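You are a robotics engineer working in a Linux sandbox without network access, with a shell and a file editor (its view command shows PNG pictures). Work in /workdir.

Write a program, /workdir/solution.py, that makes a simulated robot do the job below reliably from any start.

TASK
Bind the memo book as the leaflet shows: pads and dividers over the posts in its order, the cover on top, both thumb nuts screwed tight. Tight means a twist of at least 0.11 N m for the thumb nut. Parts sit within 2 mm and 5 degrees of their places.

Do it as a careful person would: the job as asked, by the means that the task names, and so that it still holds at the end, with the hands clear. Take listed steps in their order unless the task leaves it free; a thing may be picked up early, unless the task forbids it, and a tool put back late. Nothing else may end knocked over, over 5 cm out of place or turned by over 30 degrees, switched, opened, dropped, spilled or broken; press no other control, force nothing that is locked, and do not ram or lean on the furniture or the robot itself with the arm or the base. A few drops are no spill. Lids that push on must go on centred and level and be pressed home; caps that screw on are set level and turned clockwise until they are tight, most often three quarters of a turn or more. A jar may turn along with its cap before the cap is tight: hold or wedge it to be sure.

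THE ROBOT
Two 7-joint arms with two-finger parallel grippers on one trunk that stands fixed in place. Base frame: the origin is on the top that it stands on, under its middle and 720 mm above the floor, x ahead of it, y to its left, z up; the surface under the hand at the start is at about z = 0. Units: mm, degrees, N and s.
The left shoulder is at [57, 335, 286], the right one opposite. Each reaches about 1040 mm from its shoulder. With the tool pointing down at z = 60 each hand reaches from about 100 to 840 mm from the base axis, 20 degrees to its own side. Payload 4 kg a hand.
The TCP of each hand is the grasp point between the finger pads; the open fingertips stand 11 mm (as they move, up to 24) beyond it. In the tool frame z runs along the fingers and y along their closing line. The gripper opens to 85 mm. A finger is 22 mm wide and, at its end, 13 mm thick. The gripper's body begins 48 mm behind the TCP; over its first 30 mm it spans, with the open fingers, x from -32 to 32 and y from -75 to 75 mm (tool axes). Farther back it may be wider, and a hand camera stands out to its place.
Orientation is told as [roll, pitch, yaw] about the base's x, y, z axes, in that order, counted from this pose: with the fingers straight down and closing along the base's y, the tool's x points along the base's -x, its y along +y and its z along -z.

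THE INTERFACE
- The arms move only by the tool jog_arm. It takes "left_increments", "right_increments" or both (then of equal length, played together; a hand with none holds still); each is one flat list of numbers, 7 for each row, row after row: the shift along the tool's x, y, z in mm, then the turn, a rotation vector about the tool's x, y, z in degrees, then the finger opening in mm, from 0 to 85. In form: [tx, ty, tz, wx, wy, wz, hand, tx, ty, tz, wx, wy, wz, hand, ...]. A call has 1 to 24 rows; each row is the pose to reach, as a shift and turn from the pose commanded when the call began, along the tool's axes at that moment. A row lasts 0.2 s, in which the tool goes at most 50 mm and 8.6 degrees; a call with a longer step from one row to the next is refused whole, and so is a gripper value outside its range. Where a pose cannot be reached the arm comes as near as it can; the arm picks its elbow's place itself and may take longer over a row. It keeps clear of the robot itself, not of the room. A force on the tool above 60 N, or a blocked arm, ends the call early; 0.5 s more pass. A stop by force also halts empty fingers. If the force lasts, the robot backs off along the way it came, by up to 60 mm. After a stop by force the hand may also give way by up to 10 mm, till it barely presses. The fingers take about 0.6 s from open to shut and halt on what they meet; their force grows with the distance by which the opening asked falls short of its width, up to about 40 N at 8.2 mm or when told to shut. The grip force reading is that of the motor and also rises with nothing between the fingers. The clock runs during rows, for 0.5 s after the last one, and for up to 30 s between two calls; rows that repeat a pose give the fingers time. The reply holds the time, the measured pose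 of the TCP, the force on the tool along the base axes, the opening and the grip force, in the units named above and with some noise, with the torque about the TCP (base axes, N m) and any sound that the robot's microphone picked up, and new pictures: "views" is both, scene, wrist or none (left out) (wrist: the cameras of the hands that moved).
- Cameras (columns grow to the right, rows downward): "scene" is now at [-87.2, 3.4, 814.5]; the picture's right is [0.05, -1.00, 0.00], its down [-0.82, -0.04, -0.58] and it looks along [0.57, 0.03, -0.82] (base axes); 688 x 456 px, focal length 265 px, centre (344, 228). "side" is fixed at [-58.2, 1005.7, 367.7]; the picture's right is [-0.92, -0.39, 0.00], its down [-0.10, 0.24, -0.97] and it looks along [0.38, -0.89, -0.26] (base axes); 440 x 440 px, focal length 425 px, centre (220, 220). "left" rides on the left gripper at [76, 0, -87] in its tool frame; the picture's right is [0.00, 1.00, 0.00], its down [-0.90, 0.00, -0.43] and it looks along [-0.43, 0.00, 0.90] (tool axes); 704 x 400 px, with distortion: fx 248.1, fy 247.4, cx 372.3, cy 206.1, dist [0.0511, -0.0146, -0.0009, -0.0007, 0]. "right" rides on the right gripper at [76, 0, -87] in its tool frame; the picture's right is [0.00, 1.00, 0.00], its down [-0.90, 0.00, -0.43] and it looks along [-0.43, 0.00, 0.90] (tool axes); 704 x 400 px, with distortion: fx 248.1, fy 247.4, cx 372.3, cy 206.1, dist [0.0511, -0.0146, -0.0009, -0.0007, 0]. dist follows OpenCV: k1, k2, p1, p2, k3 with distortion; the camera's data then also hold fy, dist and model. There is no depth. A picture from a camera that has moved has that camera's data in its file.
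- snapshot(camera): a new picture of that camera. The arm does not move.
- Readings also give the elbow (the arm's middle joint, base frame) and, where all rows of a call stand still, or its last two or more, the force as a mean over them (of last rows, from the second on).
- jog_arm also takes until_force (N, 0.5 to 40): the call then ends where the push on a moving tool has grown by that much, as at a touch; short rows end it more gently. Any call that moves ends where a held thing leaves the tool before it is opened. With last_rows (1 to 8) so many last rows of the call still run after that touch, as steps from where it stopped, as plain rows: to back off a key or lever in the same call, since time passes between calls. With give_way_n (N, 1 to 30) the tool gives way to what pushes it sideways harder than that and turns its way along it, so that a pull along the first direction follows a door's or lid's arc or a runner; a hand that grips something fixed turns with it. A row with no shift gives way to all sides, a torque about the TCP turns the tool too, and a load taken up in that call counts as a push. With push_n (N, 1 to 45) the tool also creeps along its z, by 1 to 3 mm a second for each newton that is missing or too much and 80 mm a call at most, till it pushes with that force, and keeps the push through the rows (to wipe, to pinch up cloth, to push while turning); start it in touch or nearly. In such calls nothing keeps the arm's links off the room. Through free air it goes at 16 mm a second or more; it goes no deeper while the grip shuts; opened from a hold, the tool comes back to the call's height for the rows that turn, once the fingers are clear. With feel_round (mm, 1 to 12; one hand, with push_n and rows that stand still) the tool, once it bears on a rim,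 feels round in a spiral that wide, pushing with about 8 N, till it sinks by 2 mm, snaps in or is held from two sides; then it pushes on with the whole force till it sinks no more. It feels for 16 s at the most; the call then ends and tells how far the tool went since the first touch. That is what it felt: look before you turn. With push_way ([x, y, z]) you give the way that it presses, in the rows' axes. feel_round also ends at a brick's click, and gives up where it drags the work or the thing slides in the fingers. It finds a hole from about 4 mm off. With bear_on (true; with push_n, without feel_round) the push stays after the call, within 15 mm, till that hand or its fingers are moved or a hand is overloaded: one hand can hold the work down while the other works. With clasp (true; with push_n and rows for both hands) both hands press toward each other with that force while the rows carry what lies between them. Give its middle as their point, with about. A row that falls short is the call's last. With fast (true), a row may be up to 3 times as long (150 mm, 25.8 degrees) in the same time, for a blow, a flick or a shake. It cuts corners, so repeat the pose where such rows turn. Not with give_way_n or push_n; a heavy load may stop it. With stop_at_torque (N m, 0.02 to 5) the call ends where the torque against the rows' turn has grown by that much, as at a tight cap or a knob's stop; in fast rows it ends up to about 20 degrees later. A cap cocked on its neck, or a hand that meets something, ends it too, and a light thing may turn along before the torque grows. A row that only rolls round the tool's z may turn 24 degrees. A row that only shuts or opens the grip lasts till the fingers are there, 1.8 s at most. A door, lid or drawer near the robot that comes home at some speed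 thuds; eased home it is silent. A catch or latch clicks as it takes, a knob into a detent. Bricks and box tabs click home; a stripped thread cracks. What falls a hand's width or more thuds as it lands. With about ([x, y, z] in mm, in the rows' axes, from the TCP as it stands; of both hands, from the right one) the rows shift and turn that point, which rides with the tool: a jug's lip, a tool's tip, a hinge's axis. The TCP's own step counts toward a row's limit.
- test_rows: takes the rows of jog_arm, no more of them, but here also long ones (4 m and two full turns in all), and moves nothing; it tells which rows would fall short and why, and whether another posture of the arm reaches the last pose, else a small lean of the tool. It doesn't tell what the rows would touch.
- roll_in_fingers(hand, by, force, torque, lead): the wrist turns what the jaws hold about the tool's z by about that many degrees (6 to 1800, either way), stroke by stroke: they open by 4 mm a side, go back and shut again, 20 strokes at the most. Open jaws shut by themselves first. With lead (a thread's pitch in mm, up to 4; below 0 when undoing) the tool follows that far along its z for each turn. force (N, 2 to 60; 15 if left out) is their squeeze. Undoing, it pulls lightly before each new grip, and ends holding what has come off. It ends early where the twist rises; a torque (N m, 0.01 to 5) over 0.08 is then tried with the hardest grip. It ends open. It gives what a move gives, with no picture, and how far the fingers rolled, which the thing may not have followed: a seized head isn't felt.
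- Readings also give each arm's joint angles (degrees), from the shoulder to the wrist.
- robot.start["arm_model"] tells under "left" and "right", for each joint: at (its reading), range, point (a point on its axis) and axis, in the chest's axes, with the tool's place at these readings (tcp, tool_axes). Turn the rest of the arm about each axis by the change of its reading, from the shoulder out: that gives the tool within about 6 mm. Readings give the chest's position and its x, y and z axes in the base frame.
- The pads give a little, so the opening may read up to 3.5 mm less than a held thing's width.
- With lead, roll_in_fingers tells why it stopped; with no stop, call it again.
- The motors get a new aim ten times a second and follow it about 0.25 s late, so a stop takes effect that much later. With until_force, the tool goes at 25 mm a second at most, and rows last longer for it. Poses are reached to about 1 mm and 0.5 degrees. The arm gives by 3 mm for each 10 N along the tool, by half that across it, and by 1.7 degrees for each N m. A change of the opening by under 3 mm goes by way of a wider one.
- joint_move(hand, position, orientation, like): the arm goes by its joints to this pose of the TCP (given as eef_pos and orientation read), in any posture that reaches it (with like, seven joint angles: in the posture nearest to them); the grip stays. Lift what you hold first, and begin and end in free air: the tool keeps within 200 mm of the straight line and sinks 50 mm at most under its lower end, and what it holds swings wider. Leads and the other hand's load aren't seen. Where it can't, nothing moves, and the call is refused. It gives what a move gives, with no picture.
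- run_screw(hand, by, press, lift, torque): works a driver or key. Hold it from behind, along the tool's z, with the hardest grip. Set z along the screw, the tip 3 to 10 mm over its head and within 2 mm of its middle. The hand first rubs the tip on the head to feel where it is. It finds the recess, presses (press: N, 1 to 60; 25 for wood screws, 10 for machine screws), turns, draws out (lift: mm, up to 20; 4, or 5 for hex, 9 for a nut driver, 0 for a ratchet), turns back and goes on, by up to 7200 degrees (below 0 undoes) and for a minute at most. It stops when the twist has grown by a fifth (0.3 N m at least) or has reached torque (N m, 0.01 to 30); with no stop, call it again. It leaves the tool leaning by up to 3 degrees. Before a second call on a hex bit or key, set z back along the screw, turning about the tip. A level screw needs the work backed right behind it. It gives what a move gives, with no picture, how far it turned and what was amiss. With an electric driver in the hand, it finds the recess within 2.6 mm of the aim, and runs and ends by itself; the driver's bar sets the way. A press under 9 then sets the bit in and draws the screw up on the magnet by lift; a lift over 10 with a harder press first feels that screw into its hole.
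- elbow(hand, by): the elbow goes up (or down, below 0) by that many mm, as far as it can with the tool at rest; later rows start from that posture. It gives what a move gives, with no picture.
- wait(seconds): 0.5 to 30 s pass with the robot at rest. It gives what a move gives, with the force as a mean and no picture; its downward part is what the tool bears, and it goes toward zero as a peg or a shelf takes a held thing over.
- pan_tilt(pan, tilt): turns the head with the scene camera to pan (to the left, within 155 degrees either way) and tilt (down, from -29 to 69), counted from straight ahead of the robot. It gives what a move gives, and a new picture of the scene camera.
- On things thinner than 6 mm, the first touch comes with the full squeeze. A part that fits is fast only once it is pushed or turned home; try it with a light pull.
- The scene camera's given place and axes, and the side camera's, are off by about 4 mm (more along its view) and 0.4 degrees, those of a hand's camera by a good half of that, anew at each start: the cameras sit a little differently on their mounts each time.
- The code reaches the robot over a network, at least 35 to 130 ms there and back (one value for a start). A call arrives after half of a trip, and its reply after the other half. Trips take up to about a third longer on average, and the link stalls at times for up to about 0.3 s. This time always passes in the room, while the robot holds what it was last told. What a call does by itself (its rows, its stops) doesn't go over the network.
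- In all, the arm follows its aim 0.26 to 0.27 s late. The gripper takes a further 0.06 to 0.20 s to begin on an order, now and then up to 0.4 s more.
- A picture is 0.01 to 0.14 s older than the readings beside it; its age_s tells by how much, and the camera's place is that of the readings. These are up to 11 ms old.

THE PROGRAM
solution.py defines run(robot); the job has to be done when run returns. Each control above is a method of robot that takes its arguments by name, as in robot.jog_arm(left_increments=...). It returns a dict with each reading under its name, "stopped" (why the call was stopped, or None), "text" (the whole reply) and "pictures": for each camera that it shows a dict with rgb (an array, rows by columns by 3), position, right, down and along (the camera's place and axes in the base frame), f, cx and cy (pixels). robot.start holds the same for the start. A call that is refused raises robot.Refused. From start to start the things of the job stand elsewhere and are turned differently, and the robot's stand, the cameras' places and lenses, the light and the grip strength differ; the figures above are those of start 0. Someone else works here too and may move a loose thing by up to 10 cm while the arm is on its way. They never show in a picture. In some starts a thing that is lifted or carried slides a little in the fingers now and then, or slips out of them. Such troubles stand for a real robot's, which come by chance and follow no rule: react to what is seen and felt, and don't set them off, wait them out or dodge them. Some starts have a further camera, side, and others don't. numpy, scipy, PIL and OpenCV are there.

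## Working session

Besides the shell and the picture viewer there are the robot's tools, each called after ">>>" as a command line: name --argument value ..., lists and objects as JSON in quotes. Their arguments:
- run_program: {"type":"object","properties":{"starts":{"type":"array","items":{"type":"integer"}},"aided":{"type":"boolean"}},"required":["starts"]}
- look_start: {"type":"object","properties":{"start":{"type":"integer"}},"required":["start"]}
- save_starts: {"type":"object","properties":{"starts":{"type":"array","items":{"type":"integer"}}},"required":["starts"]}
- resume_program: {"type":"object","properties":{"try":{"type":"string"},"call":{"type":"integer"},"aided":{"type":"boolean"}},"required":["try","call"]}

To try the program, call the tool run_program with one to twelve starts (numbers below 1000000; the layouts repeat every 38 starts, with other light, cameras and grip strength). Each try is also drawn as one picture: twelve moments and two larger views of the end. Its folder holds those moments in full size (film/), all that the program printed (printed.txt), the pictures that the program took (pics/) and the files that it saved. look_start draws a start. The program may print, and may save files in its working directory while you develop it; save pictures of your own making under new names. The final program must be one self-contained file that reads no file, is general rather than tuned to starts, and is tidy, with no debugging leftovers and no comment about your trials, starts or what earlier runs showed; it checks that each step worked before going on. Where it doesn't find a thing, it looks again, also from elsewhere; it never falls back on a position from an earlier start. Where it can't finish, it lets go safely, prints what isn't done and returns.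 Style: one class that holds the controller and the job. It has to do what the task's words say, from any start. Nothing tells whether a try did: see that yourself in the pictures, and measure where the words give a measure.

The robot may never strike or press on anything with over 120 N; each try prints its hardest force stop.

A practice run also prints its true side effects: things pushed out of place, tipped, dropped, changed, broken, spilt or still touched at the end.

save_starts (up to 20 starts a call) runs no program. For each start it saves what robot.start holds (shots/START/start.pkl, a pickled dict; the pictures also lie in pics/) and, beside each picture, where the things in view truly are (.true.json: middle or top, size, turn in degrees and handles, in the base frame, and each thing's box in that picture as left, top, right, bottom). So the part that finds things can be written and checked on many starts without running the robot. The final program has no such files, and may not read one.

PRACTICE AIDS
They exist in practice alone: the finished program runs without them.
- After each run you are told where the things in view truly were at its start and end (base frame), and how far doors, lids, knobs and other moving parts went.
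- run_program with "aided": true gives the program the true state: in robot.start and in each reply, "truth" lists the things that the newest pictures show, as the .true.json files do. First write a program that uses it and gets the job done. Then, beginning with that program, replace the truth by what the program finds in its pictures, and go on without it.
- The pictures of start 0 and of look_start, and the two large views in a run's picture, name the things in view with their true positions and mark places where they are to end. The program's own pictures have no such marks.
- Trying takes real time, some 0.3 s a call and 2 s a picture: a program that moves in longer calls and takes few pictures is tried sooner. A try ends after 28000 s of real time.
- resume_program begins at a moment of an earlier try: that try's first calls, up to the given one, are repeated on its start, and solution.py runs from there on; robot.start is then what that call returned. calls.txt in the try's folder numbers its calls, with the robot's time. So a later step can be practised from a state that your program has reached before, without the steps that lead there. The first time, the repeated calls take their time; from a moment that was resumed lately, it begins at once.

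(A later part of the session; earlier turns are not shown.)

>>> run_program --starts '[308,309,310,311,312,314,316,317]' --aided true

```text
start 308: the program ran to its end; ended at 1693 s after 808 calls; force stops 0; side effects: none; picture: runs/035_start308/film.png
truly, at the start (base frame, mm): punched note pad middle [153.0, -70.0, 4.0], turned 153.0 degrees; tab divider middle [215.0, 104.0, 19.0], turned -93.0 degrees; punched note pad middle [241.0, -400.0, 4.0], turned -178.0 degrees; tab divider middle [401.0, -551.0, 19.0], turned -98.0 degrees; punched note pad middle [54.0, 144.0, 8.0], turned 129.0 degrees; tab divider middle [228.0, -525.0, 19.0], turned -98.0 degrees; punched note pad middle [393.0, -356.0, 4.0], turned 46.0 degrees; front cover middle [446.0, 122.0, 12.0], turned -83.0 degrees; thumb nut middle [192.0, -162.0, 8.0], turned -97.0 degrees; thumb nut middle [289.0, -101.0, 8.0], turned 51.0 degrees; page rest middle [359.0, -538.0, 9.0], turned -98.0 degrees; leaflet middle [607.0, -220.0, 118.0], turned -90.0 degrees; nut board middle [400.0, -220.0, 8.0], turned -90.0 degrees; back cover middle [290.0, -220.0, 31.0], turned -90.0 degrees; window handle middle [779.0, -43.0, 607.0], turned to 0.0 degrees (shut 0.0, open 90.0); page rest middle [259.0, 108.0, 9.0], turned -93.0 degrees
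truly, at the end (base frame, mm): punched note pad middle [289.0, -219.0, 12.0], turned -90.0 degrees; tab divider middle [290.0, -226.0, 17.0], turned -90.0 degrees; punched note pad middle [290.0, -220.0, 22.0], turned -90.0 degrees; tab divider middle [290.0, -226.0, 27.0], turned -89.0 degrees; punched note pad middle [290.0, -219.0, 31.0], turned -90.0 degrees; tab divider middle [290.0, -226.0, 36.0], turned -90.0 degrees; punched note pad middle [290.0, -220.0, 41.0], turned -90.0 degrees; front cover middle [290.0, -220.0, 47.0], turned -90.0 degrees; thumb nut middle [308.0, -259.0, 60.0], turned -3.0 degrees; thumb nut middle [308.0, -179.0, 60.0], turned 70.0 degrees; round bead middle [350.0, 375.0, 19.0], turned -90.0 degrees; pen end knob middle [300.0, 325.0, 19.0], turned -90.0 degrees; bead board middle [300.0, 350.0, 10.0], turned -90.0 degrees; beehive bead middle [250.0, 325.0, 22.0], turned -90.0 degrees; round bead middle [250.0, 375.0, 19.0], turned -90.0 degrees; bead pattern card middle [584.0, 390.0, 128.0], turned -90.0 degrees
truly, parts that move: window handle turns from 0 (shut) to 90 (open) degrees: 0 at the start, 0 to 0 on the way, 0 at the end
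The book is bound in the leaflet's order, and both nuts took 0.16 N m.

start 309: the program ran to its end; ended at 1654 s after 799 calls; force stops 0; side effects: none; picture: runs/035_start309/film.png
truly, at the start (base frame, mm): punched note pad middle [192.0, 184.0, 4.0], turned 62.0 degrees; tab divider middle [428.0, 292.0, 19.0], turned -89.0 degrees; punched note pad middle [277.0, -172.0, 7.0], turned 99.0 degrees; tab divider middle [425.0, -303.0, 19.0], turned -92.0 degrees; punched note pad middle [287.0, 322.0, 16.0], turned -142.0 degrees; tab divider middle [251.0, -299.0, 19.0], turned -92.0 degrees; punched note pad middle [509.0, -321.0, 20.0], turned 12.0 degrees; front cover middle [666.0, 325.0, 6.0], turned -134.0 degrees; thumb nut middle [377.0, 174.0, 8.0], turned 25.0 degrees; thumb nut middle [216.0, 41.0, 8.0], turned -105.0 degrees; leaflet middle [599.0, 4.0, 118.0], turned -92.0 degrees; nut board middle [400.0, 30.0, 8.0], turned -90.0 degrees; page rest middle [471.0, 299.0, 9.0], turned -89.0 degrees; page rest middle [382.0, -295.0, 9.0], turned -92.0 degrees; back cover middle [290.0, 30.0, 31.0], turned -90.0 degrees
truly, at the end (base frame, mm): punched note pad middle [289.0, 30.0, 12.0], turned -91.0 degrees; tab divider middle [289.0, 24.0, 17.0], turned -91.0 degrees; punched note pad middle [289.0, 30.0, 22.0], turned -90.0 degrees; tab divider middle [290.0, 24.0, 27.0], turned -90.0 degrees; punched note pad middle [289.0, 30.0, 31.0], turned -91.0 degrees; tab divider middle [289.0, 23.0, 36.0], turned -90.0 degrees; punched note pad middle [289.0, 31.0, 41.0], turned -90.0 degrees; front cover middle [289.0, 30.0, 47.0], turned -90.0 degrees; thumb nut middle [308.0, 70.0, 60.0], turned 118.0 degrees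; thumb nut middle [307.0, -10.0, 60.0], turned -82.0 degrees; page rest middle [382.0, -295.0, 9.0], turned -92.0 degrees; page rest middle [471.0, 299.0, 9.0], turned -89.0 degrees; pen end knob middle [300.0, 575.0, 19.0], turned -90.0 degrees; beehive bead middle [250.0, 575.0, 22.0], turned -90.0 degrees; round bead middle [350.0, 625.0, 19.0], turned -90.0 degrees; bead board middle [300.0, 600.0, 10.0], turned -90.0 degrees
The book is bound in the leaflet's order, and both nuts took 0.16 N m.

start 310: the program ran to its end; ended at 1690 s after 827 calls; force stops 0; side effects: none; picture: runs/035_start310/film.png
truly, at the start (base frame, mm): punched note pad middle [373.0, 464.0, 23.0], turned -87.0 degrees; tab divider middle [326.0, 496.0, 19.0], turned -91.0 degrees; punched note pad middle [263.0, 45.0, 6.0], turned 29.0 degrees; tab divider middle [357.0, -145.0, 19.0], turned -82.0 degrees; punched note pad middle [169.0, 363.0, 4.0], turned -90.0 degrees; tab divider middle [185.0, -170.0, 19.0], turned -82.0 degrees; punched note pad middle [170.0, -161.0, 24.0], turned 136.0 degrees; front cover middle [508.0, 536.0, 18.0], turned 99.0 degrees; thumb nut middle [318.0, 312.0, 8.0], turned -141.0 degrees; thumb nut middle [163.0, 146.0, 8.0], turned 53.0 degrees; page rest middle [370.0, 502.0, 9.0], turned -91.0 degrees; nut board middle [400.0, 180.0, 8.0], turned -90.0 degrees; back cover middle [290.0, 180.0, 31.0], turned -90.0 degrees; pen end knob middle [300.0, 725.0, 19.0], turned -90.0 degrees; leaflet middle [607.0, 180.0, 118.0], turned -90.0 degrees; beehive bead middle [250.0, 725.0, 22.0], turned -90.0 degrees
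truly, at the end (base frame, mm): punched note pad middle [291.0, 180.0, 12.0], turned -90.0 degrees; tab divider middle [291.0, 174.0, 17.0], turned -90.0 degrees; punched note pad middle [290.0, 181.0, 22.0], turned -90.0 degrees; tab divider middle [291.0, 174.0, 27.0], turned -89.0 degrees; punched note pad middle [290.0, 181.0, 31.0], turned -89.0 degrees; tab divider middle [291.0, 175.0, 36.0], turned -89.0 degrees; punched note pad middle [290.0, 181.0, 41.0], turned -90.0 degrees; front cover middle [290.0, 181.0, 47.0], turned -90.0 degrees; thumb nut middle [309.0, 141.0, 60.0], turned 66.0 degrees; thumb nut middle [309.0, 221.0, 60.0], turned 88.0 degrees; page rest middle [370.0, 502.0, 9.0], turned -91.0 degrees; beehive bead middle [250.0, 725.0, 22.0], turned -90.0 degrees; pen end knob middle [300.0, 725.0, 19.0], turned -90.0 degrees; page rest middle [313.0, -145.0, 9.0], turned -82.0 degrees; bead board middle [300.0, 750.0, 10.0], turned -90.0 degrees; round bead middle [250.0, 775.0, 19.0], turned -90.0 degrees
truly, parts that move: window handle turns from 0 (shut) to 90 (open) degrees: 0 at the start, 0 to 0 on the way, 0 at the end
The book is bound in the leaflet's order, and both nuts took 0.16 N m.

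start 311: the program ran to its end; ended at 1542 s after 824 calls; force stops 0; side effects: none; picture: runs/035_start311/film.png
truly, at the start (base frame, mm): punched note pad middle [287.0, 358.0, 24.0], turned -169.0 degrees; tab divider middle [261.0, 394.0, 19.0], turned -94.0 degrees; punched note pad middle [179.0, 18.0, 4.0], turned -131.0 degrees; tab divider middle [337.0, -275.0, 19.0], turned -93.0 degrees; punched note pad middle [313.0, 227.0, 4.0], turned -179.0 degrees; tab divider middle [163.0, -266.0, 19.0], turned -93.0 degrees; punched note pad middle [293.0, -301.0, 24.0], turned -4.0 degrees; front cover middle [460.0, 476.0, 13.0], turned -137.0 degrees; thumb nut middle [433.0, -37.0, 8.0], turned -59.0 degrees; thumb nut middle [378.0, -61.0, 8.0], turned -126.0 degrees; page rest middle [305.0, 398.0, 9.0], turned -94.0 degrees; leaflet middle [607.0, 80.0, 118.0], turned -90.0 degrees; page rest middle [293.0, -266.0, 9.0], turned -93.0 degrees; nut board middle [400.0, 80.0, 8.0], turned -90.0 degrees; bead pattern card middle [584.0, 690.0, 128.0], turned -90.0 degrees; back cover middle [290.0, 80.0, 31.0], turned -90.0 degrees
truly, at the end (base frame, mm): punched note pad middle [289.0, 80.0, 12.0], turned -90.0 degrees; tab divider middle [290.0, 74.0, 17.0], turned -90.0 degrees; punched note pad middle [290.0, 80.0, 22.0], turned -90.0 degrees; tab divider middle [290.0, 74.0, 27.0], turned -90.0 degrees; punched note pad middle [289.0, 80.0, 31.0], turned -90.0 degrees; tab divider middle [289.0, 74.0, 36.0], turned -91.0 degrees; punched note pad middle [289.0, 80.0, 41.0], turned -91.0 degrees; front cover middle [290.0, 80.0, 47.0], turned -90.0 degrees; thumb nut middle [308.0, 119.0, 60.0], turned -145.0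 degrees; thumb nut middle [307.0, 39.0, 60.0], turned -27.0 degrees; page rest middle [305.0, 398.0, 9.0], turned -94.0 degrees; page rest middle [293.0, -266.0, 9.0], turned -93.0 degrees; pen end knob middle [300.0, 625.0, 19.0], turned -90.0 degrees; beehive bead middle [250.0, 625.0, 22.0], turned -90.0 degrees; bead board middle [300.0, 650.0, 10.0], turned -90.0 degrees; bead pattern card middle [584.0, 690.0, 128.0], turned -90.0 degrees
solution.py:2347: RuntimeWarning: invalid value encountered in arcsin
  if hasattr(x, 'bite'): return f"grasp[{x.hand[0]}{_t(x.tool)} c{x.cost:.1f} u{inverse(x.grip)[0,3]:.0f} p{level_pitch(x.grip):.0f} r{np.degrees(np.arcsin(x.grip[1,2])):.0f} o{x.opening:.0f} b{x.bite:.1f}]"
The book is bound in the leaflet's order, and both nuts took 0.16 N m.

start 312: the program ran to its end; ended at 2001 s after 971 calls; force stops 0; side effects: none; picture: runs/035_start312/film.png
truly, at the start (base frame, mm): punched note pad middle [417.0, 235.0, 7.0], turned -1.0 degrees; tab divider middle [254.0, 158.0, 19.0], turned -99.0 degrees; punched note pad middle [288.0, -413.0, 19.0], turned -105.0 degrees; tab divider middle [379.0, -447.0, 19.0], turned -89.0 degrees; punched note pad middle [113.0, 124.0, 17.0], turned -114.0 degrees; tab divider middle [205.0, -450.0, 19.0], turned -89.0 degrees; punched note pad middle [473.0, -507.0, 19.0], turned 60.0 degrees; front cover middle [492.0, 175.0, 12.0], turned -138.0 degrees; thumb nut middle [338.0, 39.0, 8.0], turned -169.0 degrees; thumb nut middle [237.0, -242.0, 8.0], turned -143.0 degrees; page rest middle [335.0, -441.0, 9.0], turned -89.0 degrees; leaflet middle [607.0, -120.0, 118.0], turned -90.0 degrees; page rest middle [298.0, 157.0, 9.0], turned -99.0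 degrees; nut board middle [400.0, -120.0, 8.0], turned -90.0 degrees; back cover middle [290.0, -120.0, 31.0], turned -90.0 degrees
truly, at the end (base frame, mm): punched note pad middle [291.0, -119.0, 12.0], turned -90.0 degrees; tab divider middle [291.0, -125.0, 17.0], turned -90.0 degrees; punched note pad middle [291.0, -119.0, 22.0], turned -90.0 degrees; tab divider middle [291.0, -125.0, 27.0], turned -90.0 degrees; punched note pad middle [291.0, -119.0, 31.0], turned -90.0 degrees; tab divider middle [291.0, -125.0, 36.0], turned -91.0 degrees; punched note pad middle [290.0, -119.0, 41.0], turned -90.0 degrees; front cover middle [291.0, -119.0, 47.0], turned -90.0 degrees; thumb nut middle [309.0, -79.0, 60.0], turned -156.0 degrees; thumb nut middle [191.0, -117.0, 8.0], turned 14.0 degrees; page rest middle [335.0, -441.0, 9.0], turned -89.0 degrees; pen end knob middle [300.0, 425.0, 19.0], turned -90.0 degrees; beehive bead middle [250.0, 425.0, 22.0], turned -90.0 degrees; bead board middle [300.0, 450.0, 10.0], turned -90.0 degrees; page rest middle [298.0, 157.0, 9.0], turned -99.0 degrees; spacer bead middle [300.0, 475.0, 16.0], turned -90.0 degrees
Not done: the thumb nut could not be put on. Still to be bound or tightened: thumb nut, thumb nut.

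start 314: the program ran to its end; ended at 1397 s after 698 calls; force stops 0; side effects: none; picture: runs/035_start314/film.png
truly, at the start (base frame, mm): punched note pad middle [397.0, 349.0, 20.0], turned -15.0 degrees; tab divider middle [277.0, 319.0, 19.0], turned -96.0 degrees; punched note pad middle [155.0, -82.0, 4.0], turned -10.0 degrees; tab divider middle [345.0, -365.0, 19.0], turned -108.0 degrees; punched note pad middle [195.0, 405.0, 18.0], turned -84.0 degrees; tab divider middle [180.0, -310.0, 19.0], turned -108.0 degrees; punched note pad middle [383.0, -423.0, 23.0], turned -22.0 degrees; front cover middle [525.0, 306.0, 5.0], turned 32.0 degrees; thumb nut middle [154.0, -7.0, 8.0], turned 39.0 degrees; thumb nut middle [377.0, 87.0, 8.0], turned 104.0 degrees; nut board middle [400.0, -20.0, 8.0], turned -90.0 degrees; leaflet middle [600.0, 11.0, 118.0], turned -92.0 degrees; back cover middle [290.0, -20.0, 31.0], turned -90.0 degrees; page rest middle [306.0, -345.0, 9.0], turned -108.0 degrees; page rest middle [321.0, 321.0, 9.0], turned -96.0 degrees; bead pattern card middle [583.0, 590.0, 128.0], turned -90.0 degrees
truly, at the end (base frame, mm): punched note pad middle [290.0, -19.0, 12.0], turned -91.0 degrees; tab divider middle [290.0, -25.0, 17.0], turned -91.0 degrees; punched note pad middle [289.0, -19.0, 22.0], turned -91.0 degrees; tab divider middle [289.0, -26.0, 27.0], turned -91.0 degrees; punched note pad middle [290.0, -19.0, 31.0], turned -90.0 degrees; tab divider middle [289.0, -25.0, 36.0], turned -91.0 degrees; punched note pad middle [290.0, -19.0, 41.0], turned -91.0 degrees; front cover middle [290.0, -19.0, 47.0], turned -91.0 degrees; thumb nut middle [308.0, -59.0, 60.0], turned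 108.0 degrees; thumb nut middle [308.0, 21.0, 60.0], turned 68.0 degrees; page rest middle [321.0, 321.0, 9.0], turned -96.0 degrees; page rest middle [306.0, -345.0, 9.0], turned -108.0 degrees; pen end knob middle [300.0, 525.0, 19.0], turned -90.0 degrees; beehive bead middle [250.0, 525.0, 22.0], turned -90.0 degrees; round bead middle [350.0, 575.0, 19.0], turned -90.0 degrees; bead board middle [300.0, 550.0, 10.0], turned -90.0 degrees
The book is bound in the leaflet's order, and both nuts took 0.16 N m.

start 316: the program ran to its end; ended at 1772 s after 844 calls; force stops 0; side effects: none; picture: runs/035_start316/film.png
truly, at the start (base frame, mm): punched note pad middle [245.0, 539.0, 24.0], turned -148.0 degrees; tab divider middle [232.0, 544.0, 19.0], turned -105.0 degrees; punched note pad middle [267.0, -63.0, 22.0], turned -145.0 degrees; tab divider middle [401.0, -167.0, 19.0], turned -103.0 degrees; punched note pad middle [330.0, 317.0, 4.0], turned -58.0 degrees; tab divider middle [231.0, -129.0, 19.0], turned -103.0 degrees; punched note pad middle [535.0, -207.0, 9.0], turned 120.0 degrees; front cover middle [481.0, 497.0, 11.0], turned 115.0 degrees; thumb nut middle [139.0, 163.0, 8.0], turned 88.0 degrees; thumb nut middle [397.0, 39.0, 8.0], turned 68.0 degrees; bead pattern card middle [584.0, 790.0, 128.0], turned -90.0 degrees; nut board middle [400.0, 180.0, 8.0], turned -90.0 degrees; back cover middle [290.0, 180.0, 31.0], turned -90.0 degrees; page rest middle [276.0, 540.0, 9.0], turned -104.0 degrees; pen end knob middle [300.0, 725.0, 19.0], turned -90.0 degrees; round bead middle [350.0, 775.0, 19.0], turned -90.0 degrees
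truly, at the end (base frame, mm): punched note pad middle [289.0, 180.0, 12.0], turned -91.0 degrees; tab divider middle [289.0, 173.0, 17.0], turned -91.0 degrees; punched note pad middle [289.0, 180.0, 22.0], turned -91.0 degrees; tab divider middle [289.0, 173.0, 27.0], turned -90.0 degrees; punched note pad middle [289.0, 181.0, 31.0], turned -90.0 degrees; tab divider middle [289.0, 173.0, 36.0], turned -91.0 degrees; punched note pad middle [289.0, 180.0, 41.0], turned -91.0 degrees; front cover middle [289.0, 181.0, 47.0], turned -90.0 degrees; thumb nut middle [307.0, 140.0, 60.0], turned -172.0 degrees; thumb nut middle [308.0, 220.0, 60.0], turned 81.0 degrees; page rest middle [276.0, 540.0, 9.0], turned -104.0 degrees; beehive bead middle [250.0, 725.0, 22.0], turned -90.0 degrees; pen end knob middle [300.0, 725.0, 19.0], turned -90.0 degrees; page rest middle [360.0, -151.0, 9.0], turned -103.0 degrees; bead board middle [300.0, 750.0, 10.0], turned -90.0 degrees; round bead middle [250.0, 775.0, 19.0], turned -90.0 degrees
The book is bound in the leaflet's order, and both nuts took 0.16 N m.

start 317: the program ran to its end; ended at 2441 s after 1045 calls; force stops 0; side effects: none; picture: runs/035_start317/film.png
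truly, at the start (base frame, mm): punched note pad middle [341.0, -65.0, 22.0], turned 104.0 degrees; tab divider middle [237.0, -117.0, 19.0], turned -95.0 degrees; punched note pad middle [160.0, -747.0, 24.0], turned 90.0 degrees; tab divider middle [339.0, -725.0, 19.0], turned -102.0 degrees; punched note pad middle [84.0, -111.0, 4.0], turned 82.0 degrees; tab divider middle [169.0, -690.0, 19.0], turned -102.0 degrees; punched note pad middle [349.0, -747.0, 24.0], turned -85.0 degrees; front cover middle [506.0, -113.0, 5.0], turned -16.0 degrees; thumb nut middle [200.0, -360.0, 8.0], turned -144.0 degrees; thumb nut middle [321.0, -554.0, 8.0], turned 172.0 degrees; page rest middle [281.0, -115.0, 9.0], turned -95.0 degrees; pen end knob middle [300.0, 125.0, 19.0], turned -90.0 degrees; beehive bead middle [250.0, 125.0, 22.0], turned -90.0 degrees; round bead middle [350.0, 175.0, 19.0], turned -90.0 degrees; bead board middle [300.0, 150.0, 10.0], turned -90.0 degrees; spacer bead middle [300.0, 175.0, 16.0], turned -90.0 degrees
truly, at the end (base frame, mm): punched note pad middle [291.0, -421.0, 12.0], turned -90.0 degrees; tab divider middle [291.0, -427.0, 17.0], turned -90.0 degrees; punched note pad middle [291.0, -421.0, 22.0], turned -90.0 degrees; tab divider middle [291.0, -428.0, 27.0], turned -90.0 degrees; punched note pad middle [291.0, -421.0, 31.0], turned -90.0 degrees; tab divider middle [291.0, -428.0, 36.0], turned -90.0 degrees; punched note pad middle [291.0, -421.0, 41.0], turned -90.0 degrees; front cover middle [291.0, -420.0, 47.0], turned -90.0 degrees; thumb nut middle [308.0, -461.0, 60.0], turned 167.0 degrees; thumb nut middle [309.0, -381.0, 60.0], turned 80.0 degrees; beadable pen middle [380.0, 340.0, 24.0], turned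 90.0 degrees; beadable pen middle [430.0, 340.0, 24.0], turned 90.0 degrees; pen display block middle [280.0, 340.0, 24.0], turned -90.0 degrees; pen rest middle [405.0, 340.0, 11.0], turned -90.0 degrees; round bead middle [350.0, 175.0, 19.0], turned -90.0 degrees; spacer bead middle [300.0, 175.0, 16.0], turned -90.0 degrees
solution.py:2347: RuntimeWarning: invalid value encountered in arcsin
  if hasattr(x, 'bite'): return f"grasp[{x.hand[0]}{_t(x.tool)} c{x.cost:.1f} u{inverse(x.grip)[0,3]:.0f} p{level_pitch(x.grip):.0f} r{np.degrees(np.arcsin(x.grip[1,2])):.0f} o{x.opening:.0f} b{x.bite:.1f}]"
The book is bound in the leaflet's order, and both nuts took 0.16 N m.
```

```bash
cd /workdir; ls; ls runs | tail -12; wc -l dev/parts/*.py; cat dev/mk.sh; tail -n 80 runs/035_start312/log.txt | cut -c1-220
```

```text
__pycache__
dev
pics
runs
shots
solution.py
start0
v
034_start300
034_start301
034_start302
034_start307
035_start308
035_start309
035_start310
035_start311
035_start312
035_start314
035_start316
035_start317
    47 dev/parts/a_head.py
   199 dev/parts/b_geom.py
    38 dev/parts/c_cam.py
   247 dev/parts/d_fit.py
   347 dev/parts/e_find.py
    67 dev/parts/f_leaflet.py
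   290 dev/parts/g_grasp.py
   373 dev/parts/m_motion.py
   190 dev/parts/n_world.py
   314 dev/parts/o_pick.py
   212 dev/parts/p_job.py
  2324 total
#!/bin/bash
cd /workdir; cat dev/parts/*.py > solution.py
[ "$1" = final ] || cat dev/trace.py >> solution.py
python -m py_compile solution.py && (python -m pyflakes solution.py 2>/dev/null | head); wc -l solution.py
1823.9    =creep left <161.9,-163.1,64.2 y163 t0> 15 0 -> True <162.2,-163.6,63.7 y163 t0> F[ 0.5  0.3 -0.4] w15.0
1825.3    =still_held -> True grip[ 0.5  0.2 21.3] p0.0 r89.7 fit0.67 err[-0.2  0.   0.9]y0t-0
1825.3   =pick -> True 
1825.3   =ready_for_book -> False 
1825.3   set_down
1827.4    =still_held -> True grip[ 0.6  0.2 21.1] p0.0 r89.7 fit0.67 err[ 0.4 -0.4  0.7]y0t-0
1832.2    =creep left <188.9,-140.1,28.6 y163 t0> 3 11 -> False <187.1,-140.2,32.2 y163 t0> F[-0.2  0.4  0.6] w15.0
1833.4    =set_opening left 26.0 -> True <187.1,-140.2,32.1 y163 t0> F[-0.8  0.6  0. ] w26.3
1834.8   next move[nut(187.6,-140.5,7.5 y0 t0.0) s0.89 book=True ['l0.0', 'l0.0', 'r5.0', 'r5.6'] grasp[l<187.6,-140.5,28.1 y165 t0> c0.0 u0 p0 r0 o41 b11.0]] 1.1s
1839.1   =take_in 2items [ 187.6 -140.5    7.5] 160 -> None nut(184.5,-139.3,10.9 y73 t90.0)s0.92 err[ 0.5 -0.3 -0.1]y0t-0
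1839.1   next move[nut(184.5,-139.3,10.9 y73 t90.0) s0.92 book=True ['l6.6', 'r6.9', 'l9.4', 'r12.9'] grasp[l<188.4,-126.6,26.6 y-107 t40> c6.6 u-16 p50 r0 o41 b11.0]] 0.9s
1839.1   pick move[nut(184.5,-139.3,10.9 y73 t90.0) s0.92 book=True ['l6.6', 'r6.9', 'l9.4', 'r12.9'] grasp[l<188.4,-126.6,26.6 y-107 t40> c6.6 u-16 p50 r0 o41 b11.0]]
1844.3    =still_there nut(184.5,-139.3,10.5 y-107 t90.0) s0.92 view -> True  err[ 0.5 -0.3 -0.5]y0t-0
1859.7    =creep left <183.4,-142.7,30.7 y73 t10> 3.5 10 -> True <182.9,-142.0,31.2 y73 t10> F[0.8 0.2 0.9] w41.5
1860.7    =reach_down left <183.4,-142.7,30.7 y73 t10> 40.6 -> True <183.0,-142.6,30.3 y73 t10> F[ 0.   0.1 -0.1] w41.5
1862.1    =set_opening left 11.6 -> True <183.0,-142.6,30.2 y73 t10> F[-0.4  0.1  0.1] w20.9
1864.5    =creep left <183.0,-142.6,62.2 y73 t10> 15 0 -> True <182.5,-142.4,61.3 y73 t10> F[0.5 0.9 1.1] w20.9
1865.9    =still_held -> True grip[ 0.5  0.3 17.7] p79.9 r-0.0 fit0.75 err[-0.1 -0.6  1.8]y0t-0
1865.9   =pick -> True 
1865.9   =ready_for_book -> False 
1865.9   set_down
1869.9    =still_held -> True grip[ 0.8  0.2 17.5] p79.9 r0.0 fit0.78 err[-0.4  1.4  2.1]y0t0
1874.9    =creep left <195.1,-125.5,19.9 y73 t55> 3 11 -> False <194.9,-125.7,22.8 y73 t55> F[-0.1 -0.1  1.1] w20.9
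1876.2    =set_opening left 31.9 -> True <194.9,-125.7,22.8 y73 t55> F[-0.3  0.2  0.1] w32.0
1877.7   next move[nut(190.4,-139.8,7.5 y0 t0.0) s0.92 book=True ['l0.0', 'l0.2', 'r5.0', 'r5.5'] grasp[l<190.4,-139.8,28.1 y75 t0> c0.0 u0 p0 r0 o41 b11.0]] 1.6s
1883.8   =take_in 2items [ 190.4 -139.8    7.5] 160 -> None nut(191.7,-136.4,7.3 y-0 t0.0)s0.90 err[-0.3 -0.4 -0.7]y0t0
1883.8   next move[nut(191.7,-136.4,7.3 y-0 t0.0) s0.90 book=True ['l0.0', 'l0.2', 'r5.0', 'r5.5'] grasp[l<191.7,-136.4,28.0 y75 t0> c0.0 u-0 p0 r-0 o41 b11.0]] 1.4s
1883.8   pick move[nut(191.7,-136.4,7.3 y-0 t0.0) s0.90 book=True ['l0.0', 'l0.2', 'r5.0', 'r5.5'] grasp[l<191.7,-136.4,28.0 y75 t0> c0.0 u-0 p0 r-0 o41 b11.0]]
1887.2    =still_there nut(191.8,-136.3,7.3 y-0 t0.0) s0.90 view -> True  err[-0.2 -0.3 -0.7]y0t0
1896.8    =creep left <191.8,-136.3,27.9 y75 t0> 3.5 10 -> True <192.0,-136.1,28.0 y75 t0> F[ 0.4  1.  -1. ] w41.1
1897.8    =reach_down left <191.8,-136.3,27.9 y75 t0> 40.6 -> True <191.5,-137.1,27.2 y75 t0> F[ 0.  -0.8 -0.6] w41.1
1899.2    =set_opening left 11.6 -> True <191.5,-137.0,27.1 y75 t0> F[ 0.  -0.1 -0.3] w20.9
1901.5    =creep left <191.5,-137.0,59.1 y75 t0> 15 0 -> True <191.2,-135.9,59.6 y75 t0> F[ 0.2  0.1 -0.1] w20.9
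1902.9    =still_held -> True grip[-0.7  0.1 19. ] p0.2 r-0.0 fit0.78 err[-0.1 -0.1  0.7]y0t0
1902.9   =pick -> True 
1902.9   start_nut
1907.5    DROP nut d63 (256.4,-149.5,82.3 y23 t0.2) stack 49.0 [([17.0, 41.0, 60.0], -156.0, 0), ([-90.0, -5.0, 8.0], 10.0, 180)]
1907.5    =still_held -> False <256.6,-150.0,101.3 y98 t0> F[-0.6  0.4  0.3] w12.0
1907.5   =start_nut -> False 
1907.5   search nut
1911.1    =take_in 2items [ 256.4 -149.5    0. ] 220 -> None nut(200.3,-124.6,7.7 y-0 t0.0)s0.91 err[ 0.3  0.4 -0.3]y0t-180
1911.1   next move[nut(200.3,-124.6,7.7 y-0 t0.0) s0.91 book=True ['l25.7', 'l25.8', 'r26.0', 'r26.1'] grasp[l<208.7,-129.5,25.9 y150 t28> c25.7 u8 p152 r0 o41 b10.4]] 3.2s
1918.9   =take_in 2items [ 200.3 -124.6    7.7] 160 -> None nut(200.2,-124.4,7.9 y-0 t0.0)s0.92 err[ 0.2  0.6 -0.1]y0t-180
1918.9   next move[nut(200.2,-124.4,7.9 y-0 t0.0) s0.92 book=True ['l25.3', 'l25.4', 'r25.8', 'r25.9'] grasp[l<208.6,-129.2,26.1 y150 t28> c25.3 u8 p152 r0 o41 b10.6]] 2.5s
1918.9   pick move[nut(200.2,-124.4,7.9 y-0 t0.0) s0.92 book=True ['l25.3', 'l25.4', 'r25.8', 'r25.9'] grasp[l<208.6,-129.2,26.1 y150 t28> c25.3 u8 p152 r0 o41 b10.6]]
1923.9    =still_there nut(200.3,-124.5,8.0 y0 t0.0) s0.92 view -> True  err[0.3 0.5 0. ]y0t-180
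1934.5    =creep left <208.7,-129.3,26.2 y150 t28> 3.5 10 -> True <208.6,-129.8,25.5 y150 t28> F[ 0.8 -0.6 -0.2] w40.2
1935.5    =reach_down left <208.7,-129.3,26.2 y150 t28> 40.6 -> True <209.7,-129.5,26.8 y150 t28> F[-0.1  0.1 -0.3] w40.2
1936.9    =set_opening left 11.6 -> True <209.7,-129.5,26.7 y150 t28> F[ 0.4  0.  -0.2] w20.6
1939.3    =creep left <209.7,-129.5,58.7 y150 t28> 15 0 -> True <209.5,-129.6,58.7 y150 t28> F[-0.7  0.4  0.4] w20.6
1940.7    =still_held -> True grip[-0.6  0.2 21.1] p151.4 r-0.1 fit0.80 err[ 0.7 -0.6  0.5]y0t-180
1940.7   =pick -> True 
1940.7   =ready_for_book -> False 
1940.7   set_down
1944.4    =travel left <172.9,-119.8,87.4 y180 t55> 91.4 None True -> False <209.9,-128.8,100.8 y150 t28> F[-0.2 -0.1 -0.5] w20.6 q[ 61.  53.  -3.  70. -13.  82. -29.]
1944.4    =still_held -> True grip[-0.4  0.2 20.9] p150.9 r-0.2 fit0.80 err[ 1.  -0.8  0.6]y0t-179
1944.4    =travel left <153.0,-139.8,87.1 y180 t55> 91.4 None True -> False <209.9,-128.8,100.8 y150 t28> F[-0.2 -0.1 -0.5] w20.6 q[ 61.  53.  -3.  70. -13.  82. -29.]
1944.4    =still_held -> True grip[-0.2  0.2 20.6] p150.6 r-0.2 fit0.80 err[ 1.2 -1.   0.7]y0t-179
1944.4    =travel left <133.1,-119.9,86.7 y180 t55> 91.4 None True -> False <209.9,-128.8,100.8 y150 t28> F[-0.2 -0.1 -0.5] w20.6 q[ 61.  53.  -3.  70. -13.  82. -29.]
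1944.4    =still_held -> True grip[-0.2  0.2 20.6] p150.2 r-0.2 fit0.80 err[ 1.2 -1.   0.8]y0t-178
1950.4    =still_held -> True grip[-0.1  0.2 19. ] p150.8 r-0.2 fit0.80 err[-0.1  0.7  1.6]y0t-15
1956.5    =creep left <156.8,-106.0,22.7 y60 t55> 3 11 -> False <156.6,-106.0,23.4 y60 t55> F[0.2 0.2 0.5] w20.6
1957.7    =set_opening left 31.6 -> True <157.0,-106.1,23.3 y60 t55> F[-0.3  0.   0.9] w31.8
1959.1   next move[nut(148.7,-119.3,7.5 y0 t0.0) s0.92 book=True ['l0.0', 'l0.2', 'r5.1', 'r5.6'] grasp[l<148.7,-119.3,28.1 y60 t0> c0.0 u0 p0 r0 o41 b11.0]] 1.7s
1965.3   =take_in 2items [ 148.7 -119.3    7.5] 160 -> None nut(150.5,-118.5,10.2 y-120 t90.0)s0.88 err[0.5 0.5 0.2]y0t-0
1965.3   next move[nut(150.5,-118.5,10.2 y-120 t90.0) s0.88 book=True ['l9.2', 'l9.7', 'r19.2'] grasp[l<148.7,-121.6,30.5 y60 t10> c9.2 u-20 p80 r-0 o41 b11.0]] 1.3s
1965.3   pick move[nut(150.5,-118.5,10.2 y-120 t90.0) s0.88 book=True ['l9.2', 'l9.7', 'r19.2'] grasp[l<148.7,-121.6,30.5 y60 t10> c9.2 u-20 p80 r-0 o41 b11.0]]
1968.5    =still_there nut(150.4,-118.5,10.4 y-121 t90.0) s0.88 view -> True  err[0.4 0.5 0.4]y0t-0
1978.6    =creep left <148.6,-121.6,30.7 y59 t10> 3.5 10 -> True <149.2,-122.3,31.2 y59 t10> F[-0.8  0.  -1. ] w40.6
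1979.6    =reach_down left <148.6,-121.6,30.7 y59 t10> 40.6 -> True <148.5,-121.0,31.1 y59 t10> F[-0.3 -0.6 -0.6] w40.6
1981.0    =set_opening left 11.6 -> True <148.5,-121.0,31.0 y59 t10> F[ 0.   0.3 -0.2] w20.2
1983.4    =creep left <148.5,-121.0,63.0 y59 t10> 15 0 -> True <149.1,-121.0,62.4 y59 t10> F[ 0.2 -0.8 -0.4] w20.2
1984.8    =still_held -> True grip[ 1.4  0.2 19.1] p80.0 r0.2 fit0.78 err[-0.7 -1.   1.6]y0t-0
1984.8   =pick -> True 
1984.8   =ready_for_book -> False 
1984.8   set_down
1988.8    =still_held -> True grip[ 1.6  0.2 18.9] p80.2 r0.2 fit0.78 err[0.4 1.2 2. ]y0t0
1994.5    =creep left <197.9,-105.9,20.0 y59 t55> 3 11 -> False <198.0,-105.6,23.0 y59 t55> F[-0.1  0.9  2. ] w20.2
1995.7    =set_opening left 31.2 -> True <198.0,-105.6,22.9 y59 t55> F[ 0.2 -0.1  0.5] w31.7
2000.6  END real 3094 cpu 548 pics 253
```

```bash
cd /workdir; cat dev/parts/p_job.py
```

```text
    # ----------------------------------------------------------------------------------------------------- binding

    def ready_for_book(self):
        held = self.held
        strain = self.strain_at_book(held.hand, held.name, held.grip, held.width, self.ground_at_book(), slack=1.5)
        return strain < np.inf

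    def slide_down(self, seat):
        """Lowers the held sheet over the posts, easing it sideways where it rubs; tells whether it is on them."""
        hand = self.held.hand
        for _ in range(3):
            before = self.held_bottom()
            if before > POST_TOP - 5:
                self.creep(hand, shifted(self.pose(hand), UP * (max(seat, POST_TOP - 7) - before)), 4.5, 20)
            if self.held_bottom() < POST_TOP - 5:
                self.creep(hand, shifted(self.pose(hand), UP * (seat - self.held_bottom())), 4.5, 4)
            if self.held_bottom() < seat + 1.5 or self.held_bottom() > before - 0.7:
                break
            self.move(hand, shifted(self.pose(hand), np.clip(0.25 * self.force(hand), -0.7, 0.7) * [1, 1, 0]))
        return self.held_bottom() < max(seat + 1.5, POST_TOP - 7)

    def thread(self):
        """Puts the held sheet over the posts and tells whether it lies in its place then."""
        held = self.held

        def tool_at(bottom):
            return self.on_posts(held.name, bottom) @ inverse(held.grip)

        for x, y in ((0, 0), (0, 0), (1.6, 0), (-1.6, 0), (0, 1.6), (0, -1.6)):
            if not self.carry(tool_at(POST_TOP + 20)) or not self.ready_for_book():
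                break
            self.align(held.hand, shifted(tool_at(POST_TOP + 3.5), [x, y, 0]))
            if self.slide_down(self.seat_for(held.name, held.grip, held.width, self.ground_at_book())):
                self.let_go()
                return self.lies_bound(held.hand, held.name, slipped=False)
            self.move(held.hand, shifted(self.pose(held.hand), UP * 15), 5)
        if self.held is not None:
            self.set_down()
            return False
        fell_on_book = self.over_book(self.last_places[held.name], 200, 140)
        return fell_on_book and self.lies_bound(held.hand, held.name, slipped=True)

    def looks_at_book(self, hand):
        """Yields pictures of the book, from another side each time."""
        yaw = 90 if np.sin(np.radians(yaw_and_lean(self.pose(hand))[0])) > 0 else -90
        for turned, distance in ((0, 185), (90, 200), (-90, 230)):
            yield from self.look_at(hand, self.book[:3, 3] + UP * self.stack_top(), distance, (0,), yaw + turned)

    def feel_height(self, hand, spot, expected, force):
        """Presses the shut fingertips on a spot of the book and tells how high that lies."""
        self.set_opening(hand, 0)
        place, yaw = apply(self.book, [*spot, 0]) * [1, 1, 0], yaw_and_lean(self.pose(hand))[0]
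        for turned, pitch in itertools.product((0, 180), (0, 12, -12)):
            tip = place + UP * (expected + 11 * abs(np.sin(np.radians(pitch))))
            tool = tool_pose(tip, yaw + turned, pitch) @ frame((0, 0, -fingertip(0)))
            above = shifted(tool, UP * (POST_TOP + 18 - expected))
            if self.reachable(hand, tool, 0) and self.travel(hand, above):
                self.align(hand, above)
                self.creep(hand, shifted(tool, -UP * 4), force, 12)
                height = expected + self.pose(hand)[2, 3] - tool[2, 3]
                self.move(hand, above, 15)
                return height
        return np.inf

    def seen_on_posts(self, hand, name, slipped):
        """A picture that shows a sheet with both posts through it, and how far it is from its place then."""
        home = self.on_posts(name, self.stack_top())
        guesses = [shifted(home, UP * z) for z in (0, 6, 14)]
        for view in self.looks_at_book(hand):
            fit = fit_sheet([view], name, guesses, (), (2, 2, 5, 4, 4, 2), (9, 5, 2.5, 2.5))
            fit = fit if slipped else in_any_light([view], fit, home)
            off = step_between(home, fit.pose)
            if fit.score > (0.7 if slipped else 0.6) and np.linalg.norm(off[:2]) < 3.5 and abs(off[5]) < 4:
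                return SimpleNamespace(view=view, flat=off[2] < 2 and np.linalg.norm(off[3:5]) < 3)
        return None

    def lies_bound(self, hand, name, slipped):
        """Checks that a sheet lies flat on the stack with both posts through it; presses it home if it hangs high."""
        seen, top = self.seen_on_posts(hand, name, slipped), self.stack_top() + SHEET_SIZE[name][2]
        if seen and not seen.flat:
            pressed_home = self.feel_height(hand, (0, HOLES[0, 1] - 4), top, 10) < top + 2
            seen = pressed_home and self.seen_on_posts(hand, name, slipped)
        if seen:
            self.bound.append(name)
            self.measure_posts(seen.view)
        return bool(seen)

    def nut_tool(self, post, spot, bottom):
        """The tool pose that holds the nut upright over a spot of the book, with its underside at a height."""
        tool = self.screwing_pose(self.held.hand, post, 0)
        middle = apply(self.book, [*spot, bottom - BOOK_FACE + NUT_HEIGHT / 2])
        return shifted(tool, middle - (tool @ self.held.grip)[:3, 3])

    def gauge_nut(self, post):
        """Stands the held nut on the cover to learn how deep it sits in the fingers, which a picture hardly tells."""
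        held, top, spot = self.held, self.stack_top(), (HOLES[post, 0] / 4, -8)
        self.align(held.hand, self.nut_tool(post, spot, POST_TOP + 10))
        if not self.creep(held.hand, self.nut_tool(post, spot, top - 6), 3, 13):
            ray = (held.grip - self.mounts[held.hand])[:3, 3]
            held.grip = shifted(held.grip, ray / ray[2] * np.clip(self.held_bottom() - top, -6, 6))
        self.move(held.hand, self.nut_tool(post, spot, POST_TOP + 8), 10)

    def start_nut(self):
        """Sets the held nut level on a free post and turns it on; tells whether it stays there."""
        held, post = self.held, self.free_post()
        for aside in ((0, 0), (0, 0), (2, 0), (-2, 0), (0, 2), (0, -2)):
            if not self.carry(self.nut_tool(post, HOLES[post], POST_TOP + 16)):
                break
            self.gauge_nut(post)
            self.align(held.hand, self.nut_tool(post, HOLES[post] + aside, POST_TOP + 3))
            self.creep(held.hand, shifted(self.pose(held.hand), -UP * 11), 3, 20)
            self.jog(held.hand, [self.pose(held.hand)], hold=5, push_n=4)
            if self.width(held.hand) > held.width - 4.5 and self.held_bottom() < POST_TOP - 1.3:
                self.held = None
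                self.roll(held.hand, 360)
                return self.sits_on_post(held.hand, post)
            self.move(held.hand, shifted(self.pose(held.hand), UP * 15), 5)
        if self.held is not None:
            self.set_down()
        return False

    def roll(self, hand, by):
        """Turns the nut between a hand's fingers clockwise and tells whether it took the full twist."""
        reply = self.call("roll_in_fingers", hand=hand, by=by, force=15, torque=TIGHTEN_TO, lead=THREAD_PITCH)
        self.opening[hand] = 34.0
        return "rose to the torque" in (reply["stopped"] or "")

    def sits_on_post(self, hand, post):
        self.move(hand, shifted(self.pose(hand), UP * 30), 10)
        home = self.on_post(post, self.stack_top() + 2)
        for view in self.looks_at_book(hand):
            pose = fit_outline([view], NUT_OUTLINE, home, (1.5, 1.5, 3, 0, 0, 0), (7, 4, 2.5), "brass")
            if support([view], NUT_OUTLINE, pose, "brass").rim > 0.5 and pose_gap(pose, home)[0] < 6:
                self.started.append(post)
                return True
        return False

    def tighten(self, post):
        """Turns the nut on a post till it takes the full twist, and tells whether it did."""
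        height = self.stack_top() + 5.5 + fingertip(2 * NUT_RADIUS)
        for hand in sorted(HANDS, key=lambda hand: hand != self.active):
            tool = self.screwing_pose(hand, post, height)
            if self.reachable(hand, tool, 40):
                self.take_turn(hand)
                if self.travel(hand, shifted(tool, UP * 28), opening=34):
                    took = any(self.align(hand, tool_pose(tool[:3, 3], yaw_and_lean(self.pose(hand))[0]))
                               and self.roll(hand, 720) for _ in range(6))
                    self.move(hand, shifted(self.pose(hand), UP * 30), 10, opening=34)
                    return took
        return False

    def holds_tight(self, post):
        """Checks that a nut still takes the full twist, and that it bears on the cover."""
        top = self.stack_top() + NUT_HEIGHT
        return self.tighten(post) and self.feel_height(self.active, HOLES[post], top, 3) < top + 1.0

    def bring(self, name, fit_on):
        """Fetches a thing, clearing the way to it, till fit_on has put it in its place."""
        for _ in range(14):
            move = self.prepare_move(name)
            if move.push:
                self.shove(move.thing, move.push)
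            elif self.pick(move):
                if not (move.for_book and self.ready_for_book()):
                    self.set_down()
                elif fit_on():
                    return
        raise RuntimeError(f"the {title(name)} could not be put on")

    # ----------------------------------------------------------------------------------------------------- the job

    def get_to_know_the_bench(self):
        """Finds the book, the leaflet and the parts, and returns the sheets in the order in which they go on."""
        self.find_the_book()
        views, order, measured = [], None, False
        for hand in self.hands_by_reach(self.book[:3, 3])[::-1]:
            measured |= self.calibrate(hand, (0.7, 0.7, 0, 0, 0, 0.5) if measured else (9, 9, 0, 0, 0, 3))
            order = order or self.read_leaflet()
            views += self.survey_views(hand)
        if not measured:
            raise RuntimeError("the posts could not be measured")
        self.take_in(views, self.bench[:3, 3], 480)
        self.sweep(self.all_found)
        return [*order, "cover"]

    def bind_book(self):
        for name in self.get_to_know_the_bench():
            self.bring(name, self.thread)
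        for _ in HOLES:
            self.bring("nut", self.start_nut)
            self.tighten(self.started[-1])
        self.tight = [post for post in self.started if self.holds_tight(post)]

    def run(self):
        trouble = "a nut did not come tight"
        try:
            self.bind_book()
        except RuntimeError as error:
            trouble = str(error)
        if self.held is not None:
            self.set_down()
        for hand in HANDS:
            self.park(hand)
        left = [title(name) for name in SHEET_SIZE if name not in self.bound]
        left += [title("nut")] * (len(HOLES) - len(self.tight))
        print(f"Not done: {trouble}. Still to be bound or tightened: {', '.join(left)}." if left
              else f"The book is bound in the leaflet's order, and both nuts took {TIGHTEN_TO} N m.")


def run(robot):
    MemoBinder(robot).run()
```

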